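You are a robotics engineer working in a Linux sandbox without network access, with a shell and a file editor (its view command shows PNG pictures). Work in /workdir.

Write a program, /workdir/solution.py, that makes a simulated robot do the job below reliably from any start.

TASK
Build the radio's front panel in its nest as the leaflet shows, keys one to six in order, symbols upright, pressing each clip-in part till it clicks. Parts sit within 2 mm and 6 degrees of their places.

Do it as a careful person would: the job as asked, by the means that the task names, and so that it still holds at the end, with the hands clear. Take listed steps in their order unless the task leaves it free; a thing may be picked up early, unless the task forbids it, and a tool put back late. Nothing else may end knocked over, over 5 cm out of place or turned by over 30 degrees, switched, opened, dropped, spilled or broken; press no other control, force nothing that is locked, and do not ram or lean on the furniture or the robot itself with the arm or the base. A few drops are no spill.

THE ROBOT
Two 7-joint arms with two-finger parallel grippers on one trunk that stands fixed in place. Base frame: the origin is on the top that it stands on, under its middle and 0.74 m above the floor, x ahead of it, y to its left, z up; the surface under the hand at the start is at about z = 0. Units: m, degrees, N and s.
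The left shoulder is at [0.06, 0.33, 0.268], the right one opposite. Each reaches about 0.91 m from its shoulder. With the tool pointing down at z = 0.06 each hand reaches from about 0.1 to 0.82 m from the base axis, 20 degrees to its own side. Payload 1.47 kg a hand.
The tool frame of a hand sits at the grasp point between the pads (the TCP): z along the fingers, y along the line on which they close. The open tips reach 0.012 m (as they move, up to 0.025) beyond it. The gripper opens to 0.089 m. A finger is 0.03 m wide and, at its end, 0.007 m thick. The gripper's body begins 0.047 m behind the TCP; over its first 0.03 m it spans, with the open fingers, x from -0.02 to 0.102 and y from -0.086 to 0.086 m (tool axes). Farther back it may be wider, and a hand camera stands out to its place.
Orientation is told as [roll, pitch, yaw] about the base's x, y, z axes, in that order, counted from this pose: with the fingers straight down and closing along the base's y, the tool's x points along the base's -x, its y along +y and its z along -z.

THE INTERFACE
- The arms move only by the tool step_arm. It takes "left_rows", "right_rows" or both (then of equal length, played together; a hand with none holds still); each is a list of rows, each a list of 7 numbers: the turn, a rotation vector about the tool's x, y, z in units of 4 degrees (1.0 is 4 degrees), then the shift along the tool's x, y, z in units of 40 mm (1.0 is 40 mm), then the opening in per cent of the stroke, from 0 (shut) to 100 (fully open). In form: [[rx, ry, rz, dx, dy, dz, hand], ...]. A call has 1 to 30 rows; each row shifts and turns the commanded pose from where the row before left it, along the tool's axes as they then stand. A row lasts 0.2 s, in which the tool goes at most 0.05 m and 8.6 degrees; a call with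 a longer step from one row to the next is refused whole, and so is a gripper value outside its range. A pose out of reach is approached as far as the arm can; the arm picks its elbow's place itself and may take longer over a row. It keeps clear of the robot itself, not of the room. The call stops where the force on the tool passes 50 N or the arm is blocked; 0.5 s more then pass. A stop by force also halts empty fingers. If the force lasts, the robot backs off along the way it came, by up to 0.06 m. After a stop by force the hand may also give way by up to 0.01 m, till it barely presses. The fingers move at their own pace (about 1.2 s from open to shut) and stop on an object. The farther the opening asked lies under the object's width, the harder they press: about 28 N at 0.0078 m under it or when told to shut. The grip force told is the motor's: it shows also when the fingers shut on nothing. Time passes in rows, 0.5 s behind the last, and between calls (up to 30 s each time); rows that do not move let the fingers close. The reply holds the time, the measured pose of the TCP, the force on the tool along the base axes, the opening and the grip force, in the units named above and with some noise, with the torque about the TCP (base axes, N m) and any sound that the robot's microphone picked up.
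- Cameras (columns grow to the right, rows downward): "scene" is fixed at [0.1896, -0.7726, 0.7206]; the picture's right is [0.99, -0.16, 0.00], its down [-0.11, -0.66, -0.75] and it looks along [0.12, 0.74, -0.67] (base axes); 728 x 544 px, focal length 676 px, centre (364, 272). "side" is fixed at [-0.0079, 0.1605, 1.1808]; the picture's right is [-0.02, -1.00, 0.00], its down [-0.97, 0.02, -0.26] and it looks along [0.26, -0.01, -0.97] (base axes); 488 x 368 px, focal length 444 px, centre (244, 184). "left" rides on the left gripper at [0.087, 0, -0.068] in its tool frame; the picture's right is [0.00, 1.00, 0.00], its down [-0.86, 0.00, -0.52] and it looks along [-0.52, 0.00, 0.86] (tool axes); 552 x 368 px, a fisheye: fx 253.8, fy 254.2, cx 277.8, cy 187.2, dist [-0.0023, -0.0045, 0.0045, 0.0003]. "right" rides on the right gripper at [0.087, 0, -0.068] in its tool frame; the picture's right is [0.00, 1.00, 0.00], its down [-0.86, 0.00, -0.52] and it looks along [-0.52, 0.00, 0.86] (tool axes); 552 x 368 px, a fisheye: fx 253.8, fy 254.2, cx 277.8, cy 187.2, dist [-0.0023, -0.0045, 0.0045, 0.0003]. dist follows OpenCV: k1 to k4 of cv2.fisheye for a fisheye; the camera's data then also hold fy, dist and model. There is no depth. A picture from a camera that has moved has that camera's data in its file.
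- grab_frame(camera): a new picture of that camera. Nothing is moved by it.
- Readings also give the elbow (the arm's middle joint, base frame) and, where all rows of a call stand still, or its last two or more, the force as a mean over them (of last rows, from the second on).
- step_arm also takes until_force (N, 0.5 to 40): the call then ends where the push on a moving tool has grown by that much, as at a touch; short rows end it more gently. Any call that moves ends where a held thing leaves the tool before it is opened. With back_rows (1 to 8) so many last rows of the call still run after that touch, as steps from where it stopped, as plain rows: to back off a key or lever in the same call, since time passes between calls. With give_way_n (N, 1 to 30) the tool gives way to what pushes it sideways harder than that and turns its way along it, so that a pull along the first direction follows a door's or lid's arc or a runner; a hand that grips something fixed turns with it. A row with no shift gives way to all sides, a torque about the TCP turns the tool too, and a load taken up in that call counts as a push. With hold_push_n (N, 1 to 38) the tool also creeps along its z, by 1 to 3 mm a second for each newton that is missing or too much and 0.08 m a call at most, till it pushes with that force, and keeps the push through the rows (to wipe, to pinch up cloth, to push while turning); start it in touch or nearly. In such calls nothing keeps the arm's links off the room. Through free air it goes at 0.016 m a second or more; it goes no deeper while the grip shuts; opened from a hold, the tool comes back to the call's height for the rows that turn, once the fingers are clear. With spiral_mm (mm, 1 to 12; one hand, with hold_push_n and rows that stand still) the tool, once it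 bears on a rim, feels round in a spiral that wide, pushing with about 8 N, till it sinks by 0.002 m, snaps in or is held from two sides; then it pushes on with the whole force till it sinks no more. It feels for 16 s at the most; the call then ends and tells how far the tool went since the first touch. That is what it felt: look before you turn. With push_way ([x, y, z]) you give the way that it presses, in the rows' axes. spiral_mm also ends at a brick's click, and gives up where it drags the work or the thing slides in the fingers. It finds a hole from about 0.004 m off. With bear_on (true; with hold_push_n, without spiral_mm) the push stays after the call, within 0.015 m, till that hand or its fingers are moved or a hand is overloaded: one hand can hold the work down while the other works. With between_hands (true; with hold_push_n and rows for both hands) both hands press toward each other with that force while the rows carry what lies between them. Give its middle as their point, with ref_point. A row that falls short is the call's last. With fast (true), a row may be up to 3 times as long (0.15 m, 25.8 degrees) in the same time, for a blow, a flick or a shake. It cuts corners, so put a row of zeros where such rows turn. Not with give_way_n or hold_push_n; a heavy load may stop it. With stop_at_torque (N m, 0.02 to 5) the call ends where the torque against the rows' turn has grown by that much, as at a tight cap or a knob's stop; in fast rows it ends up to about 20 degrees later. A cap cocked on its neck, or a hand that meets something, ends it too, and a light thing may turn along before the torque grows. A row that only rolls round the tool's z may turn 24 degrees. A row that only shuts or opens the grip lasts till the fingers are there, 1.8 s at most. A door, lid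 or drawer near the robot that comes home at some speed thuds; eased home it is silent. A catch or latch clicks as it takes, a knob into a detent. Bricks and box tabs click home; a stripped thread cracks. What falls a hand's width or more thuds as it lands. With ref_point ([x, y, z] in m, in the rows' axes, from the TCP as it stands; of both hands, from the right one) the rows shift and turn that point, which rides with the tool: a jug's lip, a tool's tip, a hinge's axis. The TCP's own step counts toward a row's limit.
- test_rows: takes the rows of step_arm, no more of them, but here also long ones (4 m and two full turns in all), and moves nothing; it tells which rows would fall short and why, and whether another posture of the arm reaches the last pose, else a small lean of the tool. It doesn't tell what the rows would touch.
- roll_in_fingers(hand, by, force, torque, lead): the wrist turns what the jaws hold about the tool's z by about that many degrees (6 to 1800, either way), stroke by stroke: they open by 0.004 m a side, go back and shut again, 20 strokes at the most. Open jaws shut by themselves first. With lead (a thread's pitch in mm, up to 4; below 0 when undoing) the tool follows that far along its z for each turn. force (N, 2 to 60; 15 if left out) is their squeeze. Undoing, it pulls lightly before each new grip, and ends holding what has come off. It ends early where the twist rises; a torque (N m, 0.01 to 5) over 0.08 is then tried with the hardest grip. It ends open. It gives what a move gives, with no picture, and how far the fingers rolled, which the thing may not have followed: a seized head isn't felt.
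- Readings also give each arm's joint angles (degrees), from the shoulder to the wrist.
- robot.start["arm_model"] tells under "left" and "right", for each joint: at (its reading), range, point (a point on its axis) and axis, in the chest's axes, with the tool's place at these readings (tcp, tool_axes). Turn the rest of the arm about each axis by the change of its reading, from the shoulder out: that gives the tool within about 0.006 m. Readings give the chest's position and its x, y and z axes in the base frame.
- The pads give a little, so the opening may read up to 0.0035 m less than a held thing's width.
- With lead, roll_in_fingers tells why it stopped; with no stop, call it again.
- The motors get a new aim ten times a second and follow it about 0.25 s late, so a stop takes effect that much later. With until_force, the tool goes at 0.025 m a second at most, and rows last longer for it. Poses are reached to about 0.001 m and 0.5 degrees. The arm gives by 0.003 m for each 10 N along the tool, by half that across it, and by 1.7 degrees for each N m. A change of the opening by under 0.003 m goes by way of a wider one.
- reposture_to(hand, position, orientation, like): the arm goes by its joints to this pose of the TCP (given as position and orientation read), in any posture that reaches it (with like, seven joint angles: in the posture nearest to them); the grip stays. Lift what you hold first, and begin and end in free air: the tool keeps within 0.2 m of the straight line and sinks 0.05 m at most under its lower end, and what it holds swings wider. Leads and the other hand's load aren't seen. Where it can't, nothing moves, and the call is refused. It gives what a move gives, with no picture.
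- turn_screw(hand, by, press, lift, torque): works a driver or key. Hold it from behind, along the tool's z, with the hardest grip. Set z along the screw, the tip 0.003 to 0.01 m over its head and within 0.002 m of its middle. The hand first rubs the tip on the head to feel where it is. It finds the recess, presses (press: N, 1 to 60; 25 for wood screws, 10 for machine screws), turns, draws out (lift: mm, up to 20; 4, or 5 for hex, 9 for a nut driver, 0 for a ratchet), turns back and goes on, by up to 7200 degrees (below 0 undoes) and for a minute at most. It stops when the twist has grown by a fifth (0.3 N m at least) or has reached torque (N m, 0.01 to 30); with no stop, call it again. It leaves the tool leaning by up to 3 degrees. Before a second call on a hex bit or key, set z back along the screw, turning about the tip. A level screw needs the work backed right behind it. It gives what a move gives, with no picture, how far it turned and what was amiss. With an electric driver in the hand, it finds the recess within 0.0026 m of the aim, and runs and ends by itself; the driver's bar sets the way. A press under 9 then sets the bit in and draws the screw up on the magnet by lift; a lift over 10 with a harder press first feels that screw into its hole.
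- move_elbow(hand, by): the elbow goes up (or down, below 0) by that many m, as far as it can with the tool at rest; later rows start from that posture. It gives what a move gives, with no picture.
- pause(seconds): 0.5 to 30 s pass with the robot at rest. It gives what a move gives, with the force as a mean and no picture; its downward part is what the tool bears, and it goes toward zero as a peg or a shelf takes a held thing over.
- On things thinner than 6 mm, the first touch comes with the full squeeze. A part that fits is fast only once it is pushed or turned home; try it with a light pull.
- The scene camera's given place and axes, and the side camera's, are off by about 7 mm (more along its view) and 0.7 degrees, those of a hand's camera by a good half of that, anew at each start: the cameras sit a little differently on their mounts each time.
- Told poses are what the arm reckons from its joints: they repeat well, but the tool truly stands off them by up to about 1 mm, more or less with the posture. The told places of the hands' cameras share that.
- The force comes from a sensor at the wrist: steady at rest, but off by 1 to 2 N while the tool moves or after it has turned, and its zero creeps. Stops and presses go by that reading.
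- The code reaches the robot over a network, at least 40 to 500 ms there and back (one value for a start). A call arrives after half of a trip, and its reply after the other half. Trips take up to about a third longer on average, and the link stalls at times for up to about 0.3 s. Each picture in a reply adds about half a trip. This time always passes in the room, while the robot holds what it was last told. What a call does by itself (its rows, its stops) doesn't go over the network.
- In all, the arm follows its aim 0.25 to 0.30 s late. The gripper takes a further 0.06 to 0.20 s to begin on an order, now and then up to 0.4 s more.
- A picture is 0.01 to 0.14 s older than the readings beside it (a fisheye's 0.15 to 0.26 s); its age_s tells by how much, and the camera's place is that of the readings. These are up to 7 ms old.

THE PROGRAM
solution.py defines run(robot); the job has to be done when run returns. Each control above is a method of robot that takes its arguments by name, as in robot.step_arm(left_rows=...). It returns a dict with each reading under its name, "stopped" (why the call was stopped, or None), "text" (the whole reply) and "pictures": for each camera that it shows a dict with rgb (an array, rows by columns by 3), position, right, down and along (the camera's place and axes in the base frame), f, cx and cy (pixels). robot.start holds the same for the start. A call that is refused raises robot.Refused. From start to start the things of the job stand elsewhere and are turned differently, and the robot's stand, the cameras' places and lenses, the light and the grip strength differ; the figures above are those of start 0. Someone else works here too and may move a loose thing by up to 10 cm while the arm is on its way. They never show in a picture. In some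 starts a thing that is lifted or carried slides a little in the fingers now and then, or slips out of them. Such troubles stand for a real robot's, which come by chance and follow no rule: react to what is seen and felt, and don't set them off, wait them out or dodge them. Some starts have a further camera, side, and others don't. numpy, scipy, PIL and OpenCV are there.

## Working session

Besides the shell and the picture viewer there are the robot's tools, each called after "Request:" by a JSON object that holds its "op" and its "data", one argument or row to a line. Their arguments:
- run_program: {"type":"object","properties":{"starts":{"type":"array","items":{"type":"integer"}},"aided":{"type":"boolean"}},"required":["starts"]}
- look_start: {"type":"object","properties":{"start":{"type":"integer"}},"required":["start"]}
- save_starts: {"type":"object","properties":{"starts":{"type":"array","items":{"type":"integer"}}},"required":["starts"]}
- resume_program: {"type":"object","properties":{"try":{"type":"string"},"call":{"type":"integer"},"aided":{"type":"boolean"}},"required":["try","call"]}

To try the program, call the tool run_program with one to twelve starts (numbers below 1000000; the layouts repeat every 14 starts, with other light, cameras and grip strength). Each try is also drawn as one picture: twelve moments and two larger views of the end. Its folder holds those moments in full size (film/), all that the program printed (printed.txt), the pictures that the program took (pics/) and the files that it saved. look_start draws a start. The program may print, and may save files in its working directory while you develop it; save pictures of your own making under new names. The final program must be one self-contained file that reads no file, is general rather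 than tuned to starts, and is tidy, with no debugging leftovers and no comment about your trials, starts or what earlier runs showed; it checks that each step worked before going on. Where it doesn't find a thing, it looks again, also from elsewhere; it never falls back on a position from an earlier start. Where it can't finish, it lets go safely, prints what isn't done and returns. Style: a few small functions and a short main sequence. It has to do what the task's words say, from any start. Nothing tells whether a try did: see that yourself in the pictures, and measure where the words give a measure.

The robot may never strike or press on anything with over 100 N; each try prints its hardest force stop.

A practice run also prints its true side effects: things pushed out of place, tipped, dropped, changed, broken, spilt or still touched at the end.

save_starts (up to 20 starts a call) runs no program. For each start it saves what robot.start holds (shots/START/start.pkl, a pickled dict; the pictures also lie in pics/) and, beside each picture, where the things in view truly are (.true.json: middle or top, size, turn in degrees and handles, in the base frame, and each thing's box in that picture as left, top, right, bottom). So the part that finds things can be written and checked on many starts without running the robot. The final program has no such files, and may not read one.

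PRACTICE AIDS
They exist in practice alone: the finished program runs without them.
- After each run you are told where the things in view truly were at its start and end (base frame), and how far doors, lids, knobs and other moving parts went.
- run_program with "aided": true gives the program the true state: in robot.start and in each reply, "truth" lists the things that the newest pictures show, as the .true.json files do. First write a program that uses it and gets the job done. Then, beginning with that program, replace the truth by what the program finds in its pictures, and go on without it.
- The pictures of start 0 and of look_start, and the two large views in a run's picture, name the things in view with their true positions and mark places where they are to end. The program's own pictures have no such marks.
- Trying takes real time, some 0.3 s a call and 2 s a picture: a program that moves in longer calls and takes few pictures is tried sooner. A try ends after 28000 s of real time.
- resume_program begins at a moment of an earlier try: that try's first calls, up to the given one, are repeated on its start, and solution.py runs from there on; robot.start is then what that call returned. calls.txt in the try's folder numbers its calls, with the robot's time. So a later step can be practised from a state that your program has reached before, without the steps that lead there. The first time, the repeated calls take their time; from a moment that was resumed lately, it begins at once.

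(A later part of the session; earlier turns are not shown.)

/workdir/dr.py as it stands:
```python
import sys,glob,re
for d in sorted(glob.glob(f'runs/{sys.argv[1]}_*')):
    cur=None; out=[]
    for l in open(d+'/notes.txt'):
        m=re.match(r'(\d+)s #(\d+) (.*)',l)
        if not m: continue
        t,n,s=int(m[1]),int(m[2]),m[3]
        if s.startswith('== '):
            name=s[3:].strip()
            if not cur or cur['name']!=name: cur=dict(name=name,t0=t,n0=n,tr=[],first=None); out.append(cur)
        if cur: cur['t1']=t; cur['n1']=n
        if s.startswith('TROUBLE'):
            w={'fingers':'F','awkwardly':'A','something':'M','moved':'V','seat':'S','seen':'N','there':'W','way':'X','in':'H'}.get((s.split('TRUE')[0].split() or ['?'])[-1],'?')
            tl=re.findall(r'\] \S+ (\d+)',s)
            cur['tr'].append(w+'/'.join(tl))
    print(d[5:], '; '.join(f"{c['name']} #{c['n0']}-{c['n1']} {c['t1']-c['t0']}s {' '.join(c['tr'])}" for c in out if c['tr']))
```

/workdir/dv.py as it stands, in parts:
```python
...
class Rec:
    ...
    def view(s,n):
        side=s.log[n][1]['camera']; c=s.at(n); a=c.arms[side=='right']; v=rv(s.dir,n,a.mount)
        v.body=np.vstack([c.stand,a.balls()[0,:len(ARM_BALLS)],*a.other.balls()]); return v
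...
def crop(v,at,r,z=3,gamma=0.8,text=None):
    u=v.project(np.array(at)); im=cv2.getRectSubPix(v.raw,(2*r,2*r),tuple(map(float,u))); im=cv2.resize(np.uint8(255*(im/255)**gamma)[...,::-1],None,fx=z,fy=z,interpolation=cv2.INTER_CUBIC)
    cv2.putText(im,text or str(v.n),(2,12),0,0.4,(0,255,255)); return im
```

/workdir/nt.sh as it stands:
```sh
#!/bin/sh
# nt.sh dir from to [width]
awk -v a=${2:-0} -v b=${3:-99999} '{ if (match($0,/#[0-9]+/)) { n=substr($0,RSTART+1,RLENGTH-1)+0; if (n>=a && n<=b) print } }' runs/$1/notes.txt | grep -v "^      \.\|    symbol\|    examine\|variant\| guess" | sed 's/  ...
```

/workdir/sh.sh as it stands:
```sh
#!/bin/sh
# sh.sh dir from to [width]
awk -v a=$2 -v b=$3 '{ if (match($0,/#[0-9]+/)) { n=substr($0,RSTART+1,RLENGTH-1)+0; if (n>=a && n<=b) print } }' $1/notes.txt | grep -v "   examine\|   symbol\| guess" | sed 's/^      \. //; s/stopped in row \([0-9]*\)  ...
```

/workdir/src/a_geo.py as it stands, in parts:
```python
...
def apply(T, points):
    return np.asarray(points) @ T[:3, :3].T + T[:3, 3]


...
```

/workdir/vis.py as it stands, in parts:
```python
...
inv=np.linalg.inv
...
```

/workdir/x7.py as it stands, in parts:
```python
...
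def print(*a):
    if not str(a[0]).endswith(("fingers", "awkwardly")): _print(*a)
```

```bash
cd /workdir && cat src/e_*.py src/f_*.py
```

```text
# ---------------------------------------------------------------- moving

class Trouble(Exception):
    """A step did not go as planned."""


class NoWay(Trouble):
    """An arm can't get to where it is wanted."""


def seconds(a, b):
    """About how long an arm takes from one posture to another."""
    return norm((a - b) * [1, 1, 1, 1, 1, 1, 0.7], axis=-1) / 50


class Arm:
    """One arm: its readings, the room around it, and its moves."""

    def __init__(self, cell, side):
        self.cell, self.side = cell, side
        self.chain = Chain(cell.state, side)
        self.aim, self.opening = self.tool, self.gap  # what it was last told
        self.mount, self.nest, self.load = CAMERA, None, []
        self.refused, self.barred = [], []  # hops that the robot would not make, and postures that it did not get to
        places = grid(range(-150, 151, 30), (0.19, 0.33, 0.5), (0.13, 0.25, 0.38))
        around = np.array([pose(*self.chain.shoulder[:2], z, azimuth * self.chain.outward) @ pose(radius, yaw=180) @ DOWN
                           for azimuth, radius, z in places])
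        q, reached = self.chain.solve(around, self.chain.guess(around))
        self.stations, self.berths = q[reached], q[reached & (places[:, 0] >= -60)]

    def reading(self, name):
        return self.cell.state[f"{self.side}_{name}"]

    @property
    def tool(self):
        turned = Rotation.from_euler("xyz", self.reading("orientation"), degrees=True)
        return twist([*self.reading("position"), *turned.as_rotvec()]) @ DOWN

    @property
    def gap(self):
        return self.reading("finger_gap")

    @property
    def joints(self):
        return np.array(self.reading("joint angles"))

    @property
    def other(self):
        return next(arm for arm in self.cell.arms if arm is not self)

    def call(self, control, **arguments):
        """Work one of the robot's controls.  Tells why it was stopped, if it was."""
        reply = self.cell.state = getattr(self.cell.robot, control)(**arguments)
        self.cell.sounds += str(reply.get("heard") or "")
        stopped = reply["stopped"] or ""
        if len(self.load) and (self.gap < self.opening + 0.0008 or "left the tool" in stopped):
            for place in np.linspace(self.tool[:3, 3], self.aim[:3, 3], 8):
                self.cell.map.forget(place, 0.15)
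            self.aim, self.load, self.cell.mislaid = self.tool, [], True
            self.grip(self.opening + 0.015)
            raise Trouble("it is not in the fingers")
        return stopped

    def carry(self, part, tool):
        """Reckon from now on with this part in the hand.  tool: its pose in the part's frame."""
        spots = grid(*(np.linspace(5 - side / 2, side / 2 - 5, side // 30 + 2) for side in part.size[:2]), [10]) * MM
        self.load, self.cell.mislaid = np.c_[apply(inv(tool), spots), np.full(len(spots), 0.01)], False

    def balls(self, q=None):
        return self.chain.balls(self.joints if q is None else q, np.vstack([hand_balls(self.gap), *self.load]))

    def clearance(self, balls, boxes, *others):
        """Per posture, the room to spare: to the rest of the robot, then to each box."""
        upper, lower = balls[:, :6, None], balls[:, None, 15:]
        itself = (norm(upper[..., :3] - lower[..., :3], axis=-1) - upper[..., 3] - lower[..., 3]).min((1, 2))
        body = [itself, ball_gaps(balls[:, 5:], self.cell.stand).min(1), *(ball_gaps(balls, o).min(1) for o in others)]
        margin = max(0.014 - 0.005 * self.cell.setbacks, 0.005)
        return np.transpose([np.min(body, 0) - margin, *(box_gaps(balls, box).min(1) for box in boxes)])

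    def waypoints(self, goal):
        """Postures that may lie on the way to goal: over the straight line, beside its ends, and all round the shoulder."""
        q = np.linspace(self.joints, goal, 5)
        line = self.chain.poses(q)
        line[:, :3, 3] = np.linspace(line[0, :3, 3], line[-1, :3, 3], 5)
        q, reached = self.chain.solve(np.vstack([pose(z=z) @ line for z in (0.01, 0.04, 0.12)]), np.tile(q, (3, 1)))
        aside = grid((-30, -15, 0, 15, 30), (-8, -20), [0], (-10, 5), [0], [0], [0])
        nodes = np.vstack([q[reached], self.joints + aside, goal + aside,
                           *(self.stations * [1, 1, 1, 1, 1, 1, 0] + end * np.eye(7)[6] for end in (self.joints, goal))])
        return nodes[self.chain.allows(nodes)]

    def route(self, goal):
        """The quickest chain of postures to goal that keeps clear of everything and of hops that were refused."""
        def room(q):
            return self.clearance(self.balls(q), self.cell.airspace, other)

        @functools.cache
        def passable(i, j):
            a, b = nodes[[i, j]]
            q = np.linspace(a, b, int(abs(b - a).max() / 2) + 3)
            path, spare = self.chain.poses(q)[:, :3, 3], room(q)
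            return ((spare > np.minimum(spare[0], 0) - 0.003).all()
                    and norm(path - np.linspace(path[0], path[-1], len(q)), axis=1).max() < 0.14
                    and path[:, 2].min() > path[[0, -1], 2].min() - 0.04
                    and all(seconds(a, c) + seconds(b, d) > 0.1 for c, d in self.refused))

        other, between = self.other.balls(), self.waypoints(goal)
        nodes = np.vstack([self.joints, goal, between[room(between).min(1) > 0]])
        cost, swing = 1 + seconds(nodes[:, None], nodes), nodes[:, None, 0] - nodes[:, 0]
        for _ in range(150 if room(goal).min() > -0.003 else 0):
            time, onward = dijkstra(cost, indices=1, return_predecessors=True)
            if time[0] == np.inf:
                break
            chain = [0]
            while chain[-1] != 1:
                chain.append(onward[chain[-1]])
            blocked = [hop for hop in zip(chain, chain[1:]) if not passable(*hop)]
            if not blocked:
                return nodes[chain[1:]]
            for i, j in blocked:
                cost[i, j] = cost[j, i] = np.inf
            cost += (swing / 300) ** 2  # the more is in the way, the more short hops are preferred
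        note("no route", self.side, self.joints, goal, room(goal).min())
        raise NoWay

    def travel(self, goal, tool):
        """Go through free air to a posture, and there to exactly this pose of the tool."""
        for _ in range(3):
            route = self.route(goal)
            try:
                for q, T in zip(route, [*self.chain.poses(route)[:-1], tool]):
                    angles = Rotation.from_matrix((T @ DOWN)[:3, :3]).as_euler("xyz", degrees=True)
                    stopped = self.call("reposture_to", hand=self.side, position=T[:3, 3].tolist(),
                                        orientation=angles.tolist(), like=q.tolist())
                    self.aim = self.tool if stopped else T
                    if stopped:
                        raise Trouble(f"the {self.side} arm was stopped on its way")
                return
            except self.cell.robot.Refused:
                self.refused.append((self.joints, q))
        raise NoWay

    def give_way(self, needed):
        """Park where these balls have room, unless they have it already."""
        q = np.vstack([self.berths + np.eye(7)[6] * roll for roll in (-120, 0, 120)])
        q = np.vstack([self.joints, q[self.clearance(self.balls(q), self.cell.airspace, self.other.balls()).min(1) > 0.02]])
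        crowding = np.exp(-np.maximum(ball_gaps(self.balls(q), needed), 0) / 0.02).sum(1)
        ranks = np.argsort(30 * crowding + seconds(q, q[0]) + 2 * (np.arange(len(q)) > 0))
        for best in itertools.takewhile(bool, ranks[:4]):
            with suppress(NoWay):
                return self.travel(q[best], self.chain.poses(q[best])[0])

    def go(self, postures, tool):
        """Travel to the first of the postures, with the other arm out of the way of them all."""
        self.other.give_way(self.balls(np.vstack([np.linspace(self.joints, postures[0], 4)[1:-1], postures])))
        if self.clearance(self.balls(postures), [], self.other.balls()).min() < 0:
            note("crowded", self.side, postures[0])
            raise NoWay
        self.travel(postures[0], tool)

    def step(self, rows, **options):
        percent = min(100.0, 100 * self.opening / STROKE)
        return self.call("step_arm", **{f"{self.side}_rows": [[*map(float, row), percent] for row in rows]}, **options)

    def slide(self, *targets, pace=0.014, **options):
        """Move the tool straight from pose to pose, by pace in each row.  Tells why it stopped early, if it did."""
        rows = []
        for change in inv([self.aim, *targets[:-1]]) @ targets:
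            spin, shift = rotvec(change), change[:3, 3]
            count = min(30 // len(targets), 1 + int(max(norm(shift) / pace, norm(spin) / 0.12)))
            rows += [np.r_[np.degrees(spin) / 4, Rotation.from_rotvec(-spin * i / count).apply(shift) / 0.04] / count
                     for i in range(count)]
        stopped = self.step(rows, **options)
        self.aim = self.tool if stopped else targets[-1]
        return stopped

    def push(self, depth, force, pace=0.001):
        """Go down by depth at most, till the tool meets this force.  Tells whether it met it."""
        start = self.aim
        stopped = self.slide(pose(z=-depth) @ start, pace=pace, until_force=force)
        if "row's line" in stopped:
            self.aim = pose(z=self.tool[2, 3] - start[2, 3]) @ start
        return bool(stopped)

    def rub(self, rows, **options):
        """Play rows in which the tool finds its own height, and go on from where it ends."""
        self.step(rows, **options)
        self.aim = pose(*self.tool[:3, 3] - self.aim[:3, 3]) @ self.aim

    def grip(self, opening):
        self.opening = float(opening)
        self.step(np.zeros((1, 6)))

    def picture(self):
        self.call("pause", seconds=0.5)
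        picture = self.cell.robot.grab_frame(camera=self.side)["pictures"][self.side]
        body = np.vstack([self.cell.stand, self.balls()[0, :len(ARM_BALLS)], *self.other.balls()])
        return View(picture, self.tool, self.mount, self.gap, body)


# ---------------------------------------------------------------- the workplace

CARRY = 0.072  # height of a carried part's underside
CLEAR = 0.1    # height of the TCP with the fingers clear of the work
STRAY = 0.12   # how far around its place a part is looked for afresh when it is gone
# Boxes that the arms keep out of, as two corners in the nest's frame.
FURNITURE = [((-2, -2, -1), (2, 2, 0)), ((-2, 0.43, -1), (2, 2, 2)), ((-2, -2, -1), (-0.82, 2, 2)),
             ((-2, -2, -1), (-0.58, -0.12, 2)), ((0.62, -2, -1), (2, 2, 0.15)),
             ((-0.138, -0.083, -1), (0.138, 0.083, 0.012)), ((-0.138, -0.067, -1), (0.138, 0.067, 0.02))]
OVER_PARTS = [((-2, -2, -1), (2, 2, 0.035)), ((-0.145, -0.085, -1), (0.145, 0.085, 0.065))]
LEAFLET_BOX = ((-0.22, -0.02, -0.16), (0.22, 0.325, 0.008))
ANY_LEAFLET = ((-0.45, -0.02, -0.25), (0.45, 0.33, 0))


class Map:
    """The bench top, pieced together from the best picture of each place."""

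    CELL = 0.003

    def __init__(self, nest, scene, stand):
        self.points = patch(nest @ pose(y=0.05, z=0.01), 0.594, self.CELL)[69:-69]
        self.uncovered = (heights(scene, self.points) < 0.01) & (ball_gaps(np.insert(self.points, 3, 0, -1), stand) > 0)
        self.features = np.zeros((*self.points.shape[:2], 4), np.float32)
        self.quality = np.zeros(self.points.shape[:2])
        self.views = np.full(self.points.shape[:2], None)
        self.focus = nest[:3, 3]

    def distance(self, place):
        return norm(self.points[..., :2] - place[:2], axis=-1)

    def add(self, view, scene):
        offset = view.eye - self.points
        quality = offset[..., 2] ** 3 / norm(offset, axis=-1) ** 4
        better = quality > np.maximum(0.8 * self.quality, 0.55)
        better[better] = view.sees(self.points[better], scene)
        self.features[better] = sample(view.features, view.project(self.points))[better]
        self.quality[better], self.views[better] = quality[better], view

    def forget(self, place, radius):
        near = self.distance(place) < radius
        self.features[near], self.quality[near], self.focus = 0, 0, place

    def dismiss(self, place):
        """Count a place as looked for, even if no picture shows it."""
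        self.quality[(self.distance(place) < 0.05) & (self.quality == 0)] = 0.01

    def hints(self, shape, poses):
        """Places that look somewhat like the shape, each with the view that shows it."""
        window = patch(pose(z=0.01), extent(shape) + MARGIN, self.CELL)
        rim = len(window) // 2
        seen, known = np.pad(self.features, ((rim,), (rim,), (0,))), np.pad(self.quality > 0.1, rim)
        scores = np.max([likeness(seen, known, shape, T, window, np.array([0, 0, 9.0])) for T in poses], 0)
        scores *= self.quality > 0.1
        for _ in range(10):
            best = np.unravel_index(scores.argmax(), scores.shape)
            if scores[best] > 0.5:
                yield self.points[best], self.views[best]
            scores[self.distance(self.points[best]) < extent(shape) + 0.012] = 0

    def clearings(self, radius):
        """Places near the middle with about this much bare bench around them, and how poor each one is."""
        bare = np.uint8((self.quality > 0.1) & (cv2.blur(self.features[..., 0], (3, 3)) < 0.4))
        lack = np.maximum(radius - self.CELL * cv2.distanceTransform(np.pad(bare, 1), cv2.DIST_L2, 5)[1:-1:12, 1:-1:12], 0)
        lack = lack + 0.05 * self.distance(self.points.mean((0, 1)))[::12, ::12]
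        best = np.argsort(lack, axis=None)[:40]
        return self.points[::12, ::12].reshape(-1, 3)[best], lack.flat[best]

    def way_out(self, place, radius):
        """The direction that leads away from what crowds a place."""
        crowd = np.maximum(self.features[..., 0], ~self.uncovered) * np.exp(-(self.distance(place) / radius) ** 2)
        return heading(np.sum(crowd[..., None] * (place - self.points), (0, 1)))

    def blank(self):
        """How much around the place that is most worth a look is unseen, from 0 to 1, and that place."""
        unseen = np.float32(self.uncovered & (self.quality == 0))
        worth = cv2.GaussianBlur(unseen, (0, 0), 30, borderType=cv2.BORDER_CONSTANT) * cv2.erode(unseen, np.ones((5, 5)))
        best = np.unravel_index((worth / (0.15 + self.distance(self.focus))).argmax(), worth.shape)
        return worth[best], self.points[best]


class Cell:
    """The robot at its bench, and what it knows of it."""

    def __init__(self, robot):
        self.robot, self.state, self.sounds = robot, robot.start, ""
        self.arms = [Arm(self, side) for side in ("left", "right")]
        self.stand = np.vstack([np.array(TRUNK_BALLS) * MM, *(arm.chain.column for arm in self.arms)])
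        self.random = np.random.default_rng(0)
        # Of the part in work: failed attempts, whether it may be lying on the nest, and whether it may have tumbled.
        self.setbacks, self.mislaid, self.fallen = 0, False, False
        self.sightings, self.bumps = [], []  # where parts were found, and grasps in which the fingers met something
        self.nest, self.map, self.scene, self.built, self.solids, self.airspace = None, None, [], [], [], []

    def furnish(self, nest, leaflet=None):
        """Set out what stands on the bench.  A leaflet that has not been seen may be anywhere behind the nest."""
        self.nest, self.scene, self.built = nest, [(NEST_OUTLINE, nest)], [(NEST, nest)]
        self.solids = [(nest, *box) for box in FURNITURE]
        if leaflet is None:
            self.solids.append((nest @ pose(y=0.15) @ LEAFLET_LEAN, *ANY_LEAFLET))
        else:
            self.solids.append((leaflet, *LEAFLET_BOX))
            self.scene.append((LEAFLET_OUTLINE, leaflet))
            self.built.append((LEAFLET_OUTLINE, leaflet))
        self.airspace = self.solids + [(nest, *box) for box in OVER_PARTS]
        self.map = Map(nest, self.scene, self.stand)

    def reach(self, tools, below, costs, opening, arms):
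        """Ways to bring a hand to one of the tool poses and on to its pose below, the cheapest first: (arm, index, postures)."""
        ways, hand = [], hand_balls(opening)
        for arm, swivel in itertools.product(arms, (0, -30, 30)):
            above, reached = arm.chain.solve(tools, arm.chain.guess(tools, swivel))
            there, lowered = arm.chain.solve(below, above)
            high, low = arm.chain.balls(above, hand), arm.chain.balls(there, hand)
            spare_high, spare_low = arm.clearance(high, self.airspace), arm.clearance(low, self.solids)
            cost = (costs + seconds(arm.joints, above) + abs(swivel) / 15 + self.random.uniform(0, 0.5, len(tools))
                    + 4 * ramp(np.minimum(spare_high[:, 0], spare_low[:, 0]), 0.035, 0)
                    + sum(8 * (abs(above - q)[:, :4].max(1) < 15) for q in arm.barred)
                    + 30 * ramp(ball_gaps(high, arm.other.chain.column[-1]).min(1), 0.13, 0.05)
                    + 2 * ramp(spare_low[:, -1], 0.015, 0) + 3 * ramp(there[:, 3], 60, 30)
                    + 3 * (ball_gaps(low, arm.other.balls()).min(1) < 0.03))
            free = reached & lowered & (spare_high.min(1) > 0) & (spare_low.min(1) > 0)
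            ways += [(cost[i], arm, i, np.array([above[i], there[i]])) for i in np.flatnonzero(free)]
        return [way[1:] for way in sorted(ways, key=lambda way: way[0])]

    def approach(self, ways, tools):
        """Take the first of the ways that proves to be open.  Gives its arm and index."""
        tried = []
        fresh = (way for way in ways if all(abs(way[2][0] - q).max() > 15 for q in tried))
        for arm, index, postures in itertools.islice(fresh, 8):
            with suppress(NoWay):
                arm.go(postures, tools[index])
                return arm, index
            tried.append(postures[0])
            arm.barred.append(postures[0])
        raise NoWay("no hand can get there")

    def look(self, target, distance, toward=(0, 0, 1), arms=None):
        """Take a picture of a point from about this distance and direction, and add it to the map."""
        choices = grid(range(0, 360, 20), (0, 16, 32, -16, -28), (1, 1.3, 1.8))
        sight = np.array([-0.276, 0, 0.961])  # from the camera past the fingers, in the tool frame
        tools = np.array([pose(*target, yaw) @ turn(pitch=pitch) @ DOWN @ pose(*-CAMERA[:3, 3] - far * distance * sight)
                          for yaw, pitch, far in choices])
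        astray = np.degrees(np.arccos(np.clip(-tools[:, :3, :3] @ sight @ toward / norm(toward), -1, 1)))
        costs = (astray / 10) ** 2 + abs(choices[:, 1]) / 16 + 10 * (choices[:, 2] - 1)
        arms = arms or self.arms
        arm, _ = self.approach(self.reach(tools, tools, costs, max(arm.gap for arm in arms), arms), tools)
        view = arm.picture()
        self.map.add(view, self.scene)
        return view

    def review(self, place, radius):
        """Forget what lay around a place, and look at it afresh."""
        self.map.forget(place, radius)
        self.look(place, 0.18 + radius)
```

```bash
cd /workdir && cat src/g_*.py; cat clean.py; cat x6.py; cat x_common.py
```

```text
# ---------------------------------------------------------------- finding things

ON_BENCH, FREE = (3, 3, 0, 0, 0, 15), (3, 3, 3, 8, 8, 8)  # how a found pose may still be off: mm and degrees


def spot_nest(view):
    """The nest's pose, found by its green board, and how well it fits the picture."""
    green = cv2.morphologyEx(np.uint8(view.features[..., 3] > 0.5), cv2.MORPH_CLOSE, np.ones((7, 7)))
    _, _, stats, centres = cv2.connectedComponentsWithStats(green)
    fits = [(None, 0)]
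    for i in 1 + np.argsort(-stats[1:, cv2.CC_STAT_AREA])[:2]:
        ray = view.camera[:3, :3] @ view.rays(centres[i])
        if ray[2] < -0.3 and stats[i, cv2.CC_STAT_AREA] > 500:
            middle = view.eye + ray * (0.022 - view.eye[2]) / ray[2]
            fits.append(match(view, NEST, [pose(yaw=yaw) for yaw in range(0, 360, 6)], middle, 0.08, 0.004))
    return max(fits, key=lambda fit: fit[1])


def find_nest(cell):
    """Look for the nest from where the hands are, then from higher up and with the cameras turned."""
    for yaw in (0, -40, 80, 40, -160):
        for arm in cell.arms if yaw else ():
            arm.slide(pose(-0.02, 0, 0.03) @ arm.tool @ pose(yaw=yaw), until_force=8)
        views = [arm.picture() for arm in cell.arms]
        (nest, score), view = max(zip(map(spot_nest, views), views), key=lambda fit: fit[0][1])
        note("nest", nest, score)
        if score > 0.79:
            return max((refine([view], NEST, nest @ pose(yaw=yaw), (10, 10, 0, 0, 0, 5), (6, 4, 3, 2))
                        for yaw in (0, 180)), key=lambda fit: fit[1])[0]
    raise Trouble("the nest is not to be seen")


def survey(cell, frame, distance):
    """Views of a place from four sides."""
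    return [cell.look(frame[:3, 3], distance, frame[:3, :3] @ (x, y, 1)) for x, y in ((1, 0), (0, 1), (-1, 0), (0, -1))]


def calibrate(cell, arm):
    """Find, from four sides, both where the nest is for this arm and how its camera sits on the hand."""
    def nest(x):
        return cell.nest @ twist([x[0], x[1], 0, 0, 0, x[2]])

    views = []
    for distance in (0.19, 0.24):
        views += [cell.look(apply(cell.nest, (0.06 * x, 0, 0.025)), distance, cell.nest[:3, :3] @ (x, y, 5), [arm])
                  for x, y in ((1, 1), (-1, 1), (-1, -1), (1, -1))]
        seen = np.array([match(view, NEST, [pose(yaw=heading(cell.nest[:3, 0]))], cell.nest[:3, 3], 0.03, 0.003)[0][:3, 3] for view in views])
        shift = np.mean([(seen.mean(0) - at) @ view.camera[:3, :3] for at, view in zip(seen, views)], 0)
        x, share = fit_edges(views, NEST, lambda x: [inv(view.camera @ twist(x[3:])) @ nest(x) for view in views],
                             np.array([0.02, 0.02, 0.05, 0.004, 0.004, 0.007, 0.009, 0.009, 0.009]), (8, 6, 5, 4, 3, 2, 1.5),
                             start=np.r_[apply(inv(cell.nest), seen.mean(0)), shift, 0, 0, 0])
        note("calibrate " + arm.side, nest(x), x[3:] * 1000, share)
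        if share > 0.6:
            arm.nest, arm.mount = nest(x), arm.mount @ twist(x[3:])
            return
    raise Trouble("the nest does not look as it should")


def find_leaflet(cell):
    """The pose of the leaflet's face, by its lower edge, or None."""
    poses = [pose(yaw=heading(cell.nest[:3, 0]) + yaw) @ LEAFLET_LEAN for yaw in np.arange(-21, 22, 1.5)]
    for x in (0, -0.15, 0.15):
        foot = apply(cell.nest, (x, 0.22, 0))
        leaflet, score = match(cell.look(foot, 0.4, cell.nest[:3, :3] @ (0, -0.55, 1)), LEAFLET, poses, foot, 0.2, 0.004)
        note("leaflet", inv(cell.nest) @ leaflet, score)
        if score > 0.8:
            return leaflet
    return None


def glance(cell, view, part, at):
    """The pose near this place at which the view looks most like the part, and how much so, from 0 to 1."""
    size = extent(part.shape)
    fineness = np.clip(size / 25, 0.001, 0.004)
    return match(view, part.shape, part.poses(fineness, cell.fallen), at, 0.012 + 0.15 * size, fineness, cell.scene)


def locate(cell, view, part, T):
    """The exact pose near T, and the share of the part's edges that are found there."""
    starts = grid([0], range(0, 180, 30)) if part.symbol else grid((0, -0.04, 0.04), (0, 180))
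    return max((refine([view], part.shape, T @ pose(shift * part.size[0] * MM, yaw=yaw), ON_BENCH, scene=cell.scene)
                for shift, yaw in starts), key=lambda fit: fit[1])


def read_key(view, part, T):
    """How well this key's symbol fits the key at T, how well any other does, and its pose."""
    guesses = read_symbol(view, T, [key for key in PARTS if key.shape is part.shape])
    mine = next(guess for guess in guesses if guess[1] is part)
    return mine[0], next(guess[0] for guess in guesses if guess is not mine), mine[2]


def best_guess(cell, part, visited):
    """How well the pictures so far show the part where it most likely is, and that place."""
    guesses = [(0, None)]
    for at, view in cell.map.hints(part.shape, part.poses(0.005, cell.fallen)):
        T, score = glance(cell, view, part, at)
        if part.symbol and score > 0.5:
            mine, rival, _ = read_key(view, part, locate(cell, view, part, T)[0])
            note("    symbol", mine, rival)
            legible = ramp(max(mine, rival), 0.5, 0.85)
            score += legible * (0.1 + np.clip(4 * (mine - rival), -0.4, 0.3))
        note("    examine", T, score)
        if all(norm(T[:2, 3] - place[:2]) > 0.008 + 0.4 * extent(part.shape) for place in visited):
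            guesses.append((score, apply(T, part.middle)))
        if guesses[-1][0] > (1.1 if part.symbol else 0.85):
            break
    return max(guesses, key=lambda guess: guess[0])


def study(cell, part, rough):
    """Look from all sides at what lies about at this pose.  Gives the part's pose, however it lies, or None."""
    def judged(T):
        T, share = refine(views, part.shape, T, FREE, scene=cell.built)
        view = max(views, key=lambda view: facing(view, T))
        mine, rival, read = read_key(view, part, T) if part.symbol and tilt(T) < 110 else (0, 0, T)
        looks = 0.6 * marking(view, part, T) if part.symbol or part.shape is TRIM else 0
        looks -= np.mean([mismatch(view, part.shape, T) for view in views])
        note("    variant", T, share, mine, rival, looks)
        return share + looks + 0.05 * T[2, 2], share, mine, rival, read if mine > 0.7 else T

    frame = pose(*apply(rough, part.middle), heading(rough[:3, abs(rough[2, :3]).argmin()]))
    views = survey(cell, frame, 0.14 + 0.6 * extent(part.shape))
    poses, cover = hunt(views, part, frame, [0.008 + 0.15 * extent(part.shape)] * 2, cell.built, cell.random)
    _, share, mine, rival, T = max(map(judged, [*poses, rough]), key=lambda verdict: verdict[0])
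    note(" study", T @ pose(*part.middle), cover, share, mine, rival, part=part)
    twins = [apply(seat, part.middle) for shape, seat in cell.built if shape is part.shape]
    fitted = any(norm(twin - apply(T, part.middle)) < 0.011 for twin in twins)
    other_key = part.symbol and tilt(T) < 45 and mine < max(0.7, rival - 0.04)
    return T if share > max(0.38, 1.1 - 2 * cover) and not fitted and not other_key else None


def search_nest(cell, part):
    """Look whether the part has fallen on the nest.  Gives its pose, or None."""
    frame = cell.nest @ pose(z=0.03)
    views, explained = survey(cell, frame, 0.26), list(cell.built)
    for _ in range(np.clip(cell.setbacks, 1, 3)):
        poses, cover = hunt(views, part, frame, (0.14, 0.085), explained, cell.random)
        note(" nest search", poses[0] @ pose(*part.middle), cover, part=part)
        if cover > (0.17 if cell.setbacks < 2 else 0.12) and (T := study(cell, part, min(poses, key=tilt))) is not None:
            return T
        explained.append((part.shape, poses[0]))
    return None


def close_view(cell, part, at):
    return cell.look(at, 0.12 + 0.6 * extent(part.shape))


def inspect(cell, part, view, at, promise):
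    """Examine, in a close view, a place that looked so promising.  Gives the part's pose there, or None."""
    T, _ = glance(cell, view, part, at)
    T, score = glance(cell, view, part, apply(T, part.middle))
    cell.map.forget(at, extent(part.shape) + 0.005)
    cell.map.add(view, cell.scene)
    T, share = locate(cell, view, part, T)
    mine, rival, T = read_key(view, part, T) if part.symbol else (1, 0, T)
    note(" close", T, score, share, mine, rival, part=part)
    if score < (0.55 if cell.fallen else 0.7) or rival > max(0.78, mine + 0.04):
        if score < min(promise, 0.85) - 0.15:
            cell.review(at, extent(part.shape) + STRAY)
        return None
    if 2 * score + share > 2.2 and mine > 0.78 and part.shape is not GUIDE and tilt(T) < 1 and not cell.fallen:
        return T
    return study(cell, part, T)


def find(cell, part):
    """The part's pose, and a close view that shows it."""
    cell.fallen |= cell.mislaid
    if cell.mislaid and (T := search_nest(cell, part)) is not None:
        return T, close_view(cell, part, apply(T, part.middle))
    visited, cell.mislaid = [], False
    for _ in range(25):
        (score, at), (unseen, blank) = best_guess(cell, part, visited), cell.map.blank()
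        note(" guess", score, at, unseen, blank)
        with suppress(NoWay):
            if score > 0.55 + min(0.4 * unseen, 0.2) or (at is not None and not unseen):
                visited.append(at)
                view = close_view(cell, part, at)
                if (T := inspect(cell, part, view, at, score)) is not None:
                    return T, view
            elif unseen:
                cell.map.dismiss(blank)
                cell.look(blank, 0.33)
            else:
                break
    cell.map.forget(cell.nest[:3, 3], np.inf)
    cell.mislaid = True
    raise Trouble("it is not to be seen")


import glob, re
s = "".join(open(f).read() for f in sorted(glob.glob('/workdir/src/[a-h]_*.py')))
s = "".join(l for l in s.splitlines(True) if not re.match(r"\s*note\(", l))
assert "note(" not in s
open('/workdir/solution.py', 'w').write(s.rstrip() + "\n")
compile(s, 'solution.py', 'exec')
print(len(s.splitlines()), "lines", len(s), "bytes")

# ---- dev: let parts go on the way, to practise the recovery
_seat = seat
_H = dict(left=0, rng=None)
def seat(cell, arm, part, hold):
    rng = _H["rng"]
    if not _H["left"]:
        return _seat(cell, arm, part, hold)
    _H["left"] -= 1
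    ways, above, homes = seatings(cell, arm, part, hold)
    goal = ways[0][2][0]
    for _ in range(6):
        u = rng.uniform(0.05, 1.0); q = arm.joints + (goal - arm.joints) * u
        T, T2 = arm.chain.poses(np.array([q, q + (goal - arm.joints) * 0.02]))
        way = (T2 - T)[:3, 3] * [1, 1, 0]; way /= norm(way); speed = 0.2 * np.sqrt(4 * u * (1 - u)) + 0.01
        T[2, 3] = max(T[2, 3], arm.tool[2, 3]); end = pose(*way * speed * 0.6) @ T
        w = cell.reach(T[None], end[None], 0, hold.width, [arm])
        with suppress(NoWay):
            cell.approach(w, T[None]); break
    else:
        return _seat(cell, arm, part, hold)
    note("DROP", u, speed, inv(cell.nest) @ T)
    row = [0, 0, 0, *map(float, way @ T[:3, :3] * speed * 0.2 / 0.04)]
    rows = [row + [100 * o / STROKE] for o in (arm.opening, hold.width + 0.008, hold.width + 0.008)]
    arm.opening = hold.width + 0.008
    arm.call("step_arm", **{arm.side + "_rows": rows})
    arm.grip(hold.width + 0.02)


def dev_main(robot):
    seed = int(abs(robot.start["left_position"][0] * 1e4 + robot.start["right_position"][1] * 1e7 + robot.start["pictures"]["left"]["rgb"].sum()))
    rng = _H["rng"] = np.random.default_rng(seed)
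    cell = Cell(robot); set_up(cell); fitted = []
    for part in PARTS:
        _H["left"] = int(rng.random() < (0.25 if part.symbol else 0.9 if part.shape is TRIM else 0.7 if part.turns == ANY_WAY else 0.35))
        try:
            fit(cell, part); secure(cell, [*fitted, part]); fitted.append(part)
        except Trouble as t:
            print(t)
            if part.turns != ANY_WAY and part.shape is not TRIM and not part.symbol: break


_attempt = attempt
def attempt(cell, part):
    if _DEV["t"] > 2700: raise RuntimeError("dev time")
    if cell.setbacks > 6: raise Trouble("skip fingers")
    return _attempt(cell, part)
_print = print
def print(*a):
    if not str(a[0]).endswith(("fingers", "awkwardly")): _print(*a)

def dev_cell(robot,nest=pose(0.287,0.170,0,-90),leaf=pose(0.069,0.185,0,-1)):
    cell=Cell(robot); cell.furnish(nest,nest@leaf@LEAFLET_LEAN)
    for a in cell.arms: a.nest=nest
    return cell
def tru(word): return [(t['centre'],t['yaw'],t['tilt'],t['foot_top_z']) for t in _DEV['truth'] if word in t['name']]
def rep(tag,arm,word): print(tag,_DEV['n'],arm.tool[:3,3]*1000,arm.reading('contact_force'),arm.gap,arm.reading('grasp_force'),arm.cell.state.get('heard'),(arm.cell.state['stopped'] or '')[12:60],tru(word))
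```

```bash
cd /workdir && python3 dr.py 030; cat src/z_dev.py | head -80; ls runs | tail -20
```

```text
030_start238 light guide #35-112 148s F0; display #112-168 104s F0; power key #280-403 233s F83 V83 A0; bezel #421-478 136s F16; slot trim #478-577 197s F87 A0; left knob #611-671 125s F0/0
030_start240 key 1 #93-171 149s F0; slot trim #317-550 461s F45 V45 F55 A90 A90 A90 A90 F90 F90 F90 F90 F90; left ring #550-639 181s F0/0 M0/0; right ring #639-703 124s F0/0; left knob #703-837 271s F0/23 V0/23 V0/23
030_start242 key 6 #193-312 242s F90 A0; bezel #349-419 210s F3; slot trim #419-516 208s F90 A0; left ring #516-578 112s F0/0; right ring #578-653 160s F172/0; right knob #672-764 194s F85/0 A0/0
030_start245 display #72-112 82s A0; key 3 #150-254 206s F90 A0; slot trim #374-466 182s F0 A0; left ring #466-522 106s F0/0; right ring #522-577 102s F0/0; left knob #577-645 136s F47/0; right knob #645-1095 920s N47/0 N47/0 N47/0 N47/0 N47/0 V47/0 N47/0 F47/0 F47/0 F47/0 F47/0 F47/0
030_start246 display #103-168 151s F0; key 2 #187-351 344s F0 V0 V0 H0; key 4 #370-591 466s F90 M90 M90 H90 M90 M90 V90 F90 F90 F90 F90 F90; key 5 #591-779 410s V0 H0 F0 A0; power key #796-886 181s F90 A0; slot trim #923-986 129s F0; left ring #986-1059 150s F0/0; right ring #1059-1117 122s F0/10; left knob #1117-1185 151s F21/0; right knob #1185-1305 272s N17/0 N17/0
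030_start249 key 3 #132-364 515s F90 V90 V90 H90 F90 V90 V90 F90 F90 F90 F90 F90; key 4 #364-609 520s M0 H0 V0 H0 V0 H0 V0 F0 F0 F0 F0 F0; key 5 #609-863 558s V0 H0 M0 H0 M0 H0 A0 F0 F0 F0 F0 F0; key 6 #863-913 109s A0; slot trim #970-1039 154s F0; left knob #1075-1242 377s F0/150 V0/150 V0/150


# ---- dev wrapper (not part of the final program)
import pickle as _pk, time as _time, traceback as _tb, resource as _res
np.set_printoptions(suppress=True, precision=2, linewidth=220)
_DEV = dict(log=[], n=0, truth=[], t=0, cell=None, out=None, t0=_time.time())
_NAMES = {"light guide": "guide", "display": "display", "power key": "power", "eject key": "eject", "bezel": "bezel", "slot trim": "trim",
          "left ring": "ring", "right ring": "ring", "left knob": "fascia knob", "right knob": "fascia knob",
          **{f"key {i + 1}": w for i, w in enumerate("one two three four five six".split())}}


def _fmt(x):
    if isinstance(x, np.ndarray) and x.shape == (4, 4):
        return "<%.1f %.1f %.1f | %.1f %.1f %.1f>" % (*x[:3, 3] * 1000, *Rotation.from_matrix(x[:3, :3]).as_euler("xyz", degrees=True))
    if isinstance(x, (float, np.floating)):
        return "%.3f" % x
    return str(x)


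def _w(s):
    if _DEV["out"] is None:
        _DEV["out"] = open("notes.txt", "w")
    _DEV["out"].write(s + "\n"); _DEV["out"].flush()


def note(tag, *a, part=None):
    s = f"{_DEV['t']:.0f}s #{_DEV['n']} {tag} " + " ".join(map(_fmt, a))
    if part is not None:
        s += "".join(f"  TRUE {np.array(t['centre']) * 1000} {t['yaw']} {t['tilt']}" for t in _DEV["truth"] if _NAMES[part.name] in t["name"])
    _w(s)


class _Spy:
    def __init__(s, robot):
        s.r, s.start, s.Refused = robot, robot.start, robot.Refused
        s.last = robot.start

    def __getattr__(s, name):
        def f(**k):
            _DEV["n"] += 1
            if _res.getrusage(0).ru_maxrss > (580000 if __name__ != "__main__" else 900000) or _time.time() - _DEV["t0"] > 4000:
                raise RuntimeError(f"watchdog: {_res.getrusage(0).ru_maxrss // 1000} MB, {_time.time() - _DEV['t0']:.0f} s")
            try:
                d = getattr(s.r, name)(**k)
            except s.r.Refused as e:
                _DEV["n"] -= 1
                note("REFUSED", name, str(e)[:100], k.get("hand"), np.array(k.get("like", 0)), s.last["left_joint angles"], s.last["right_joint angles"]); raise
            _DEV["t"] = d.get("t", _DEV["t"]); _DEV["truth"] = d.get("truth", _DEV["truth"])
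            if name == "grab_frame":
                p = dict(d["pictures"][k["camera"]]); p["rgb"] = cv2.imencode(".png", p["rgb"])[1]
                _pk.dump((k["camera"], p, {a: b for a, b in s.last.items() if a not in ("pictures", "text")}, d.get("truth")), open("v%04d.pkl" % _DEV["n"], "wb"))
            else:
                s.last = d
                side = k.get("hand") or ("left" if "left_rows" in k else "right" if "right_rows" in k else None)
                if side:
                    _w(f"      . #{_DEV['n']} {d['t']} {name[:4]} {side[0]} {np.array(d[side + '_position']) * 1000} {d[side + '_orientation']} F{d[side + '_contact_force']} g{d[side + '_finger_gap'] * 1000:.1f}/{d[side + '_grasp_force']} {(d['stopped'] or '')[:110]} {d.get('heard') or ''}")
            _DEV["log"].append((_DEV["n"], name, k, {a: b for a, b in d.items() if a not in ("pictures", "text")}))
            return d
        return f


_run = run
_cell_init = Cell.__init__
def _ci(self, robot):
    _DEV["cell"] = self; _cell_init(self, robot)
Cell.__init__ = _ci


def run(robot):
    try:
        globals().get("dev_main", _run)(_Spy(robot))
    except Exception:
        _w(_tb.format_exc()); print(_tb.format_exc()[-900:])
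    c = _DEV["cell"]
    _pk.dump(dict(log=_DEV["log"], start={a: b for a, b in robot.start.items() if a != "pictures"},
                  grasps=_DEV.get("grasps"), cal={a.side: (a.mount, getattr(a, "nest", None)) for a in c.arms}, scene=[T for _, T in c.scene]), open("log.pkl", "wb"))
    print("dev: robot time", _DEV["t"], "real", round(_time.time() - _DEV["t0"]), "cpu", round(_time.process_time()), "MB", _res.getrusage(0).ru_maxrss // 1000)
026_start206
026_start207
026_start208
027_start205
028_start211
028_start213
028_start215
028_start216
028_start220
028_start222
029_start224
029_start225
029_start228
029_start232
030_start238
030_start240
030_start242
030_start245
030_start246
030_start249
```

```bash
cd /workdir && cat nd.sh; ./nd.sh 030_start246 370 600 | cut -c1-220 | head -70
```

```text
#!/bin/sh
./nt.sh $1 ${2:-0} ${3:-99999} 400 | grep -v "==\| down\| more\| held\| feel\|calibrate\|leaflet\| nest <\|crowded\|no route\|REFUSED" | sed 's/^[0-9]*s //; s/\([0-9]\)\.[0-9]\([ >]\)/\1\2/g; s/\(0\.[0-9][0-9]\)[0-9]/\1/g; s/\. / /g; s/\.\]/]/g; s/TROUBLE/!!/; s/TRUE /T/g; s/ | /|/' | cut -c1-${4:-140}
#370 done T[ 255 -197 30] -45 0
#374 close <441 -294 0|0 0 -8> 0.91 0.83 0.97 0.50 T[ 442 -295 10] -7 0
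#378 hover <441 -294 9|0 0 -7> 0.80 right <6 -0 34 | 0 0 180> 0.21 True T[ 442 -295 10] -7 0
#383 DROP 0.26 0.18 <140 9 114|179 -0 27>
#385 !! it is not in the fingers T[ 344 -219 27] -9 90
#397 nest search <343 -218 29|-11 82 69> 0.70 T[ 344 -219 27] -9 90
#409 study <343 -218 27|-91 0 -11> 0.79 0.53 0.93 0.54 T[ 344 -219 27] -9 90
#416 hover <343 -218 27|-91 0 -9> 0.72 right <-0 -29 10 | -0 60 -90> 2.143 False T[ 344 -219 27] -9 90
#419 !! the fingers met something T[ 344 -219 27] -9 90
#431 nest search <342 -218 29|-5 -77 -92> 0.70 T[ 344 -219 27] -9 90
#443 study <343 -218 27|-89 2 -11> 0.79 0.59 0.92 0.54 T[ 344 -219 27] -9 90
#450 hover <343 -215 27|-89 2 -10> 0.64 right <-0 -29 10 | -0 60 -90> 2.410 False T[ 344 -219 27] -9 90
#453 !! the fingers met something T[ 344 -219 27] -9 90
#465 nest search <344 -219 30|3 10 -104> 0.67 T[ 344 -219 27] -9 90
#477 study <343 -218 27|-91 -2 -11> 0.76 0.50 0.92 0.53 T[ 344 -219 27] -9 90
#489 !! it is hemmed in T[ 361 -240 27] 6 90
#501 nest search <361 -239 28|-87 -1 144> 0.74 T[ 361 -240 27] 6 90
#513 study <360 -240 27|-91 1 4> 0.76 0.51 0.74 0.51 T[ 361 -240 27] 6 90
#520 hover <360 -240 27|-91 1 9> 0.56 right <-0 -24 2 | -180 60 90> 3.158 False T[ 361 -240 27] 6 90
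#523 !! the fingers met something T[ 361 -240 27] 6 90
#535 nest search <360 -240 28|10 -86 -104> 0.77 T[ 361 -240 27] 6 90
#547 study <360 -240 27|-89 -2 4> 0.85 0.46 0.84 0.52 T[ 361 -240 27] 6 90
#554 hover <359 -239 27|-89 -2 -0> 0.57 right <-3 -24 9 | -90 0 165> 2.872 False T[ 361 -240 27] 6 90
#557 !! the fingers met something T[ 361 -240 27] 6 90
#569 nest search <360 -239 28|-5 -82 -82> 0.75 T[ 361 -240 27] 6 90
#581 study <360 -239 27|-90 -1 4> 0.78 0.50 0.86 0.48 T[ 361 -240 27] 6 90
#588 hover <359 -240 27|-90 -1 3> 0.41 right <0 -31 18 | -0 75 -90> 21.599 False T[ 361 -240 27] 6 90
#591 !! it has been moved T[ 361 -240 27] 6 90
#591 !! skip fingers T[ 361 -240 27] 6 90
#591 !! skip fingers T[ 361 -240 27] 6 90
#591 !! skip fingers T[ 361 -240 27] 6 90
#591 !! skip fingers T[ 361 -240 27] 6 90
#591 !! skip fingers T[ 361 -240 27] 6 90
```

```bash
cd /workdir && ./nd.sh 030_start249 132 364 | cut -c1-220 | head -60
```

```text
#132 done T[241 203 30] -89 0
#135 close <254 -80 0|0 0 -83> 0.82 0.87 0.90 0.72 T[256 -80 10] -83 0
#139 hover <255 -80 9|0 0 -83> 0.95 right <6 0 34 | 0 0 0> 0.16 True T[256 -80 10] -83 0
#144 DROP 0.85 0.15 <34 -33 114|-179 -0 -178>
#146 !! it is not in the fingers T[264 147 27] -132 90
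#160 nest search <262 148 27|-93 0 87> 0.72 T[264 147 27] -132 90
#172 study <264 146 26|86 0 50> 0.74 0.53 0.29 0.34 T[264 147 27] -132 90
#179 hover <261 148 26|86 0 48> 0.33 left <-0 30 11 | 0 60 90> 7.168 False T[264 147 27] -132 90
#182 !! it has been moved T[264 147 27] -132 90
#195 nest search <261 146 30|-143 0 57> 0.81 T[264 147 27] -132 90
#207 study <264 147 26|91 -1 -128> 0.87 0.45 0.74 0.64 T[264 147 27] -132 90
#215 hover <263 143 26|91 -1 -123> 0.37 right <0 30 7 | 180 60 -90> 33.861 False T[264 147 27] -132 90
#218 !! it has been moved T[264 147 27] -132 90
#232 nest search <263 146 27|-92 -1 48> 0.71 T[264 147 27] -132 90
#244 study <264 146 27|-88 3 -132> 0.86 0.55 0.26 0.35 T[264 147 27] -132 90
#256 !! it is hemmed in T[265 144 27] -135 90
#269 nest search <265 144 30|-155 -3 26> 0.77 T[265 144 27] -135 90
#281 study <264 143 27|92 -1 -136> 0.80 0.49 0.77 0.64 T[265 144 27] -135 90
#288 hover <265 143 27|92 -1 -135> 0.62 left <12 29 9 | 90 0 150> 28.242 False T[265 144 27] -135 90
#293 !! it is not in the fingers T[264 142 27] -134 90
#305 nest search <264 143 30|-159 -4 35> 0.76 T[264 142 27] -134 90
#317 study <264 142 26|90 2 -134> 0.87 0.49 0.74 0.65 T[264 142 27] -134 90
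#325 hover <262 140 26|90 2 -124> 0.35 right <-0 29 8 | 180 60 -90> 27.397 False T[264 142 27] -134 90
#328 !! it has been moved T[264 142 27] -134 90
#342 nest search <263 141 30|-63 -0 -155> 0.78 T[264 142 27] -134 90
#354 study <264 142 27|91 0 -135> 0.80 0.54 0.78 0.66 T[264 142 27] -134 90
#361 hover <267 144 27|91 0 -138> 0.37 left <3 34 9 | -90 0 -15> 54.616 False T[264 142 27] -134 90
#364 !! it has been moved T[264 142 27] -134 90
#364 !! skip fingers T[264 142 27] -134 90
#364 !! skip fingers T[264 142 27] -134 90
#364 !! skip fingers T[264 142 27] -134 90
#364 !! skip fingers T[264 142 27] -134 90
#364 !! skip fingers T[264 142 27] -134 90
```

```bash
cd /workdir && cat dv.py; ./sh.sh runs/030_start246 414 420; ls runs/030_start246 | grep v0 | sed -n 95,125p | tr '\n' ' '
```

```text
"dev helpers"
import glob,pickle,time,os,json,sys
for _f in sorted(glob.glob('/workdir/src/[a-h]_*.py')): exec(compile(open(_f).read(),_f,'exec'))
from vis import sheet,NOM
np.set_printoptions(suppress=True,precision=2,linewidth=220)
def toolof(d,s):
    T=pose(*d[s+'_position']); T[:3,:3]=Rotation.from_euler('xyz',d[s+'_orientation'],degrees=True).as_matrix(); return T@DOWN
def lv(f):
    d,l=pickle.load(open(f,'rb')); s=list(d['pictures'])[0]; return View(d['pictures'][s],toolof(l,s),NOM.copy(),l[s+'_finger_gap'],np.zeros((0,4)))
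def sv(n,s):
    d=pickle.load(open(f'shots/{n}/start.pkl','rb')); return View(d['pictures'][s],toolof(d,s),NOM.copy(),d[s+'_finger_gap'],np.zeros((0,4)))
def over(v,things,z=2,crop=True,scene=(),gamma=0.8,found=False,text=None,pad=25):
    im=cv2.resize((255*(np.clip(v.rgb,0,255)/255)**gamma).astype(np.uint8)[...,::-1],None,fx=z,fy=z,interpolation=cv2.INTER_CUBIC); A=[]
    for shape,T in things:
        p,q,n,w=v.edges(shape,inv(v.camera)@T,1.5,scene)
        u=np.round((v.project(apply(T,p))+.5)*z-.5).astype(int); im[u[:,1],u[:,0]]=(0,0,255); A.append(u)
        if found: u=np.round((q[w>0]+.5)*z-.5).astype(int); im[u[:,1],u[:,0]]=(0,255,0)
    A=np.vstack(A) if A else []
    if crop and len(A): a=np.maximum(A.min(0)-pad,0); b=A.max(0)+pad; im=im[a[1]:b[1],a[0]:b[0]].copy()
    if text: cv2.putText(im,text,(2,12),0,0.4,(0,255,255))
    return im
def xyy(T): return np.r_[T[:3,3]*1000,heading(T[:3,0])]
STARTS=sorted(int(x) for x in os.listdir('/workdir/shots'))
def rv(d,n,mount=None):
    "view n of a recorded run"
    s,p,l,tr=pickle.load(open(f'{d}/v{n:04d}.pkl','rb')); p['rgb']=cv2.imdecode(p['rgb'],1)
    if mount is None: mount=pickle.load(open(f'{d}/log.pkl','rb'))['cal'][s][0] if os.path.exists(f'{d}/log.pkl') else CAMERA
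    v=View(p,toolof(l,s),mount,l[s+'_finger_gap'],np.zeros((0,4))); v.raw=p['rgb']; v.truth=tr; v.state=l; v.side=s; return v
def note(*a,**k): pass
class Rec:
    "a recorded run: cell at any call, views with body"
    class Refused(Exception): pass
    def __init__(s,d):
        s.dir=d if '/' in d else glob.glob(f'/workdir/runs/{d}*')[0]; s.L=pickle.load(open(s.dir+'/log.pkl','rb')); s.start=s.L['start']; s.log={n:(a,k,r) for n,a,k,r in s.L['log']}
        s.cell=Cell(s); s.cell.furnish(*s.L['scene'][:2]); s.pics=sorted(int(f[-8:-4]) for f in glob.glob(s.dir+'/v*.pkl'))
        for a in s.cell.arms: a.mount,a.nest=s.L['cal'][a.side]
    def at(s,n):
        while n and 'left_position' not in s.log[n][2]: n-=1
        s.cell.state=s.log[n][2] if n else s.start; return s.cell
    def view(s,n):
        side=s.log[n][1]['camera']; c=s.at(n); a=c.arms[side=='right']; v=rv(s.dir,n,a.mount)
        v.body=np.vstack([c.stand,a.balls()[0,:len(ARM_BALLS)],*a.other.balls()]); return v
import re
def mounts(d):
    "calibration from notes"
    out={}
    for l in open(f'/workdir/runs/{d}/notes.txt'):
        if ' calibrate ' in l:
            side=l.split()[3]; x=np.array(re.findall(r'-?\d+\.?\d*',l[l.index('<'):]),float)
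            out[side]=(CAMERA@twist(x[6:12]/1000),pose(*x[:3]/1000,x[5]))
    return out
def views(d,a,b):
    m=mounts(d); out=[]
    for f in sorted(glob.glob(f'/workdir/runs/{d}/v*.pkl')):
        n=int(f[-8:-4])
        if a<=n<=b:
            v=rv(f'/workdir/runs/{d}',n,CAMERA); v.mount,v.nest=m[v.side]; v.n=n; out.append(v)
    return out
def crop(v,at,r,z=3,gamma=0.8,text=None):
    u=v.project(np.array(at)); im=cv2.getRectSubPix(v.raw,(2*r,2*r),tuple(map(float,u))); im=cv2.resize(np.uint8(255*(im/255)**gamma)[...,::-1],None,fx=z,fy=z,interpolation=cv2.INTER_CUBIC)
    cv2.putText(im,text or str(v.n),(2,12),0,0.4,(0,255,255)); return im
#414 908.5 step r [ 347.2 -200.3  108.1] [0.2, -31.8, -102.0] F[0.9, 0.4, 0.4] g26.0/0.1  
910s #416  hover <343.5 -218.8 27.7 | -91.7 0.1 -9.8> 0.722 right <-0.0 -29.1 10.8 | -0.0 60.0 -90.0> 2.143 False  TRUE [ 344. -219.   27.] -9.0 90
#417 911.8 step r [ 343.  -217.3   81.1] [-0.2, -32.0, -99.6] F[0.8, 0.5, 0.2] g26.0/0.0  
#418 914.5 step r [ 344.3 -216.5   61.9] [-0.1, -31.9, -99.6] F[0.1, -0.5, 0.3] g26.0/0.1 UF9 
#419 916.4 step r [ 346.1 -200.2  109. ] [-0.1, -31.9, -99.6] F[0.1, 0.0, -0.3] g26.0/0.1  
916s #419 TROUBLE the fingers met something  TRUE [ 344. -219.   27.] -9.0 90
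916s #419 == key 4 
#420 919.6 repo r [ 350.2 -218.   198.2] [0.0, -28.0, 139.7] F[0.1, -0.2, 0.0] g26.0/0.0  
v0397.pkl v0400.pkl v0403.pkl v0406.pkl v0409.pkl v0412.pkl v0416.pkl v0422.pkl v0425.pkl v0428.pkl v0431.pkl v0434.pkl v0437.pkl v0440.pkl v0443.pkl v0446.pkl v0450.pkl v0456.pkl v0459.pkl v0462.pkl v0465.pkl v0468.pkl v0471.pkl v0474.pkl v0477.pkl v0480.pkl v0489.pkl v0492.pkl v0495.pkl v0498.pkl v0501.pkl 
```

```bash
cd /workdir && cat > t23.py <<'E'
from dv import *
ims=[]
for d,ns,at in (('030_start246',(400,403,406,409),(0.344,-0.219,0.027)),('030_start249',(163,166,169,172),(0.264,0.147,0.027))):
    R=Rec(d); row=[]
    for n in ns:
        n=min(R.pics,key=lambda p:abs(p-n)); v=R.view(n); v.n=n; row.append(crop(v,at,55,3))
    ims.append(np.hstack(row)); print(apply(inv(R.cell.nest),at)*1000)
cv2.imwrite('v/a.png',np.vstack(ims))
E
python3 t23.py
```

```text
[67.98  0.8  27.  ]
[ 23.14 -23.21  27.  ]
```

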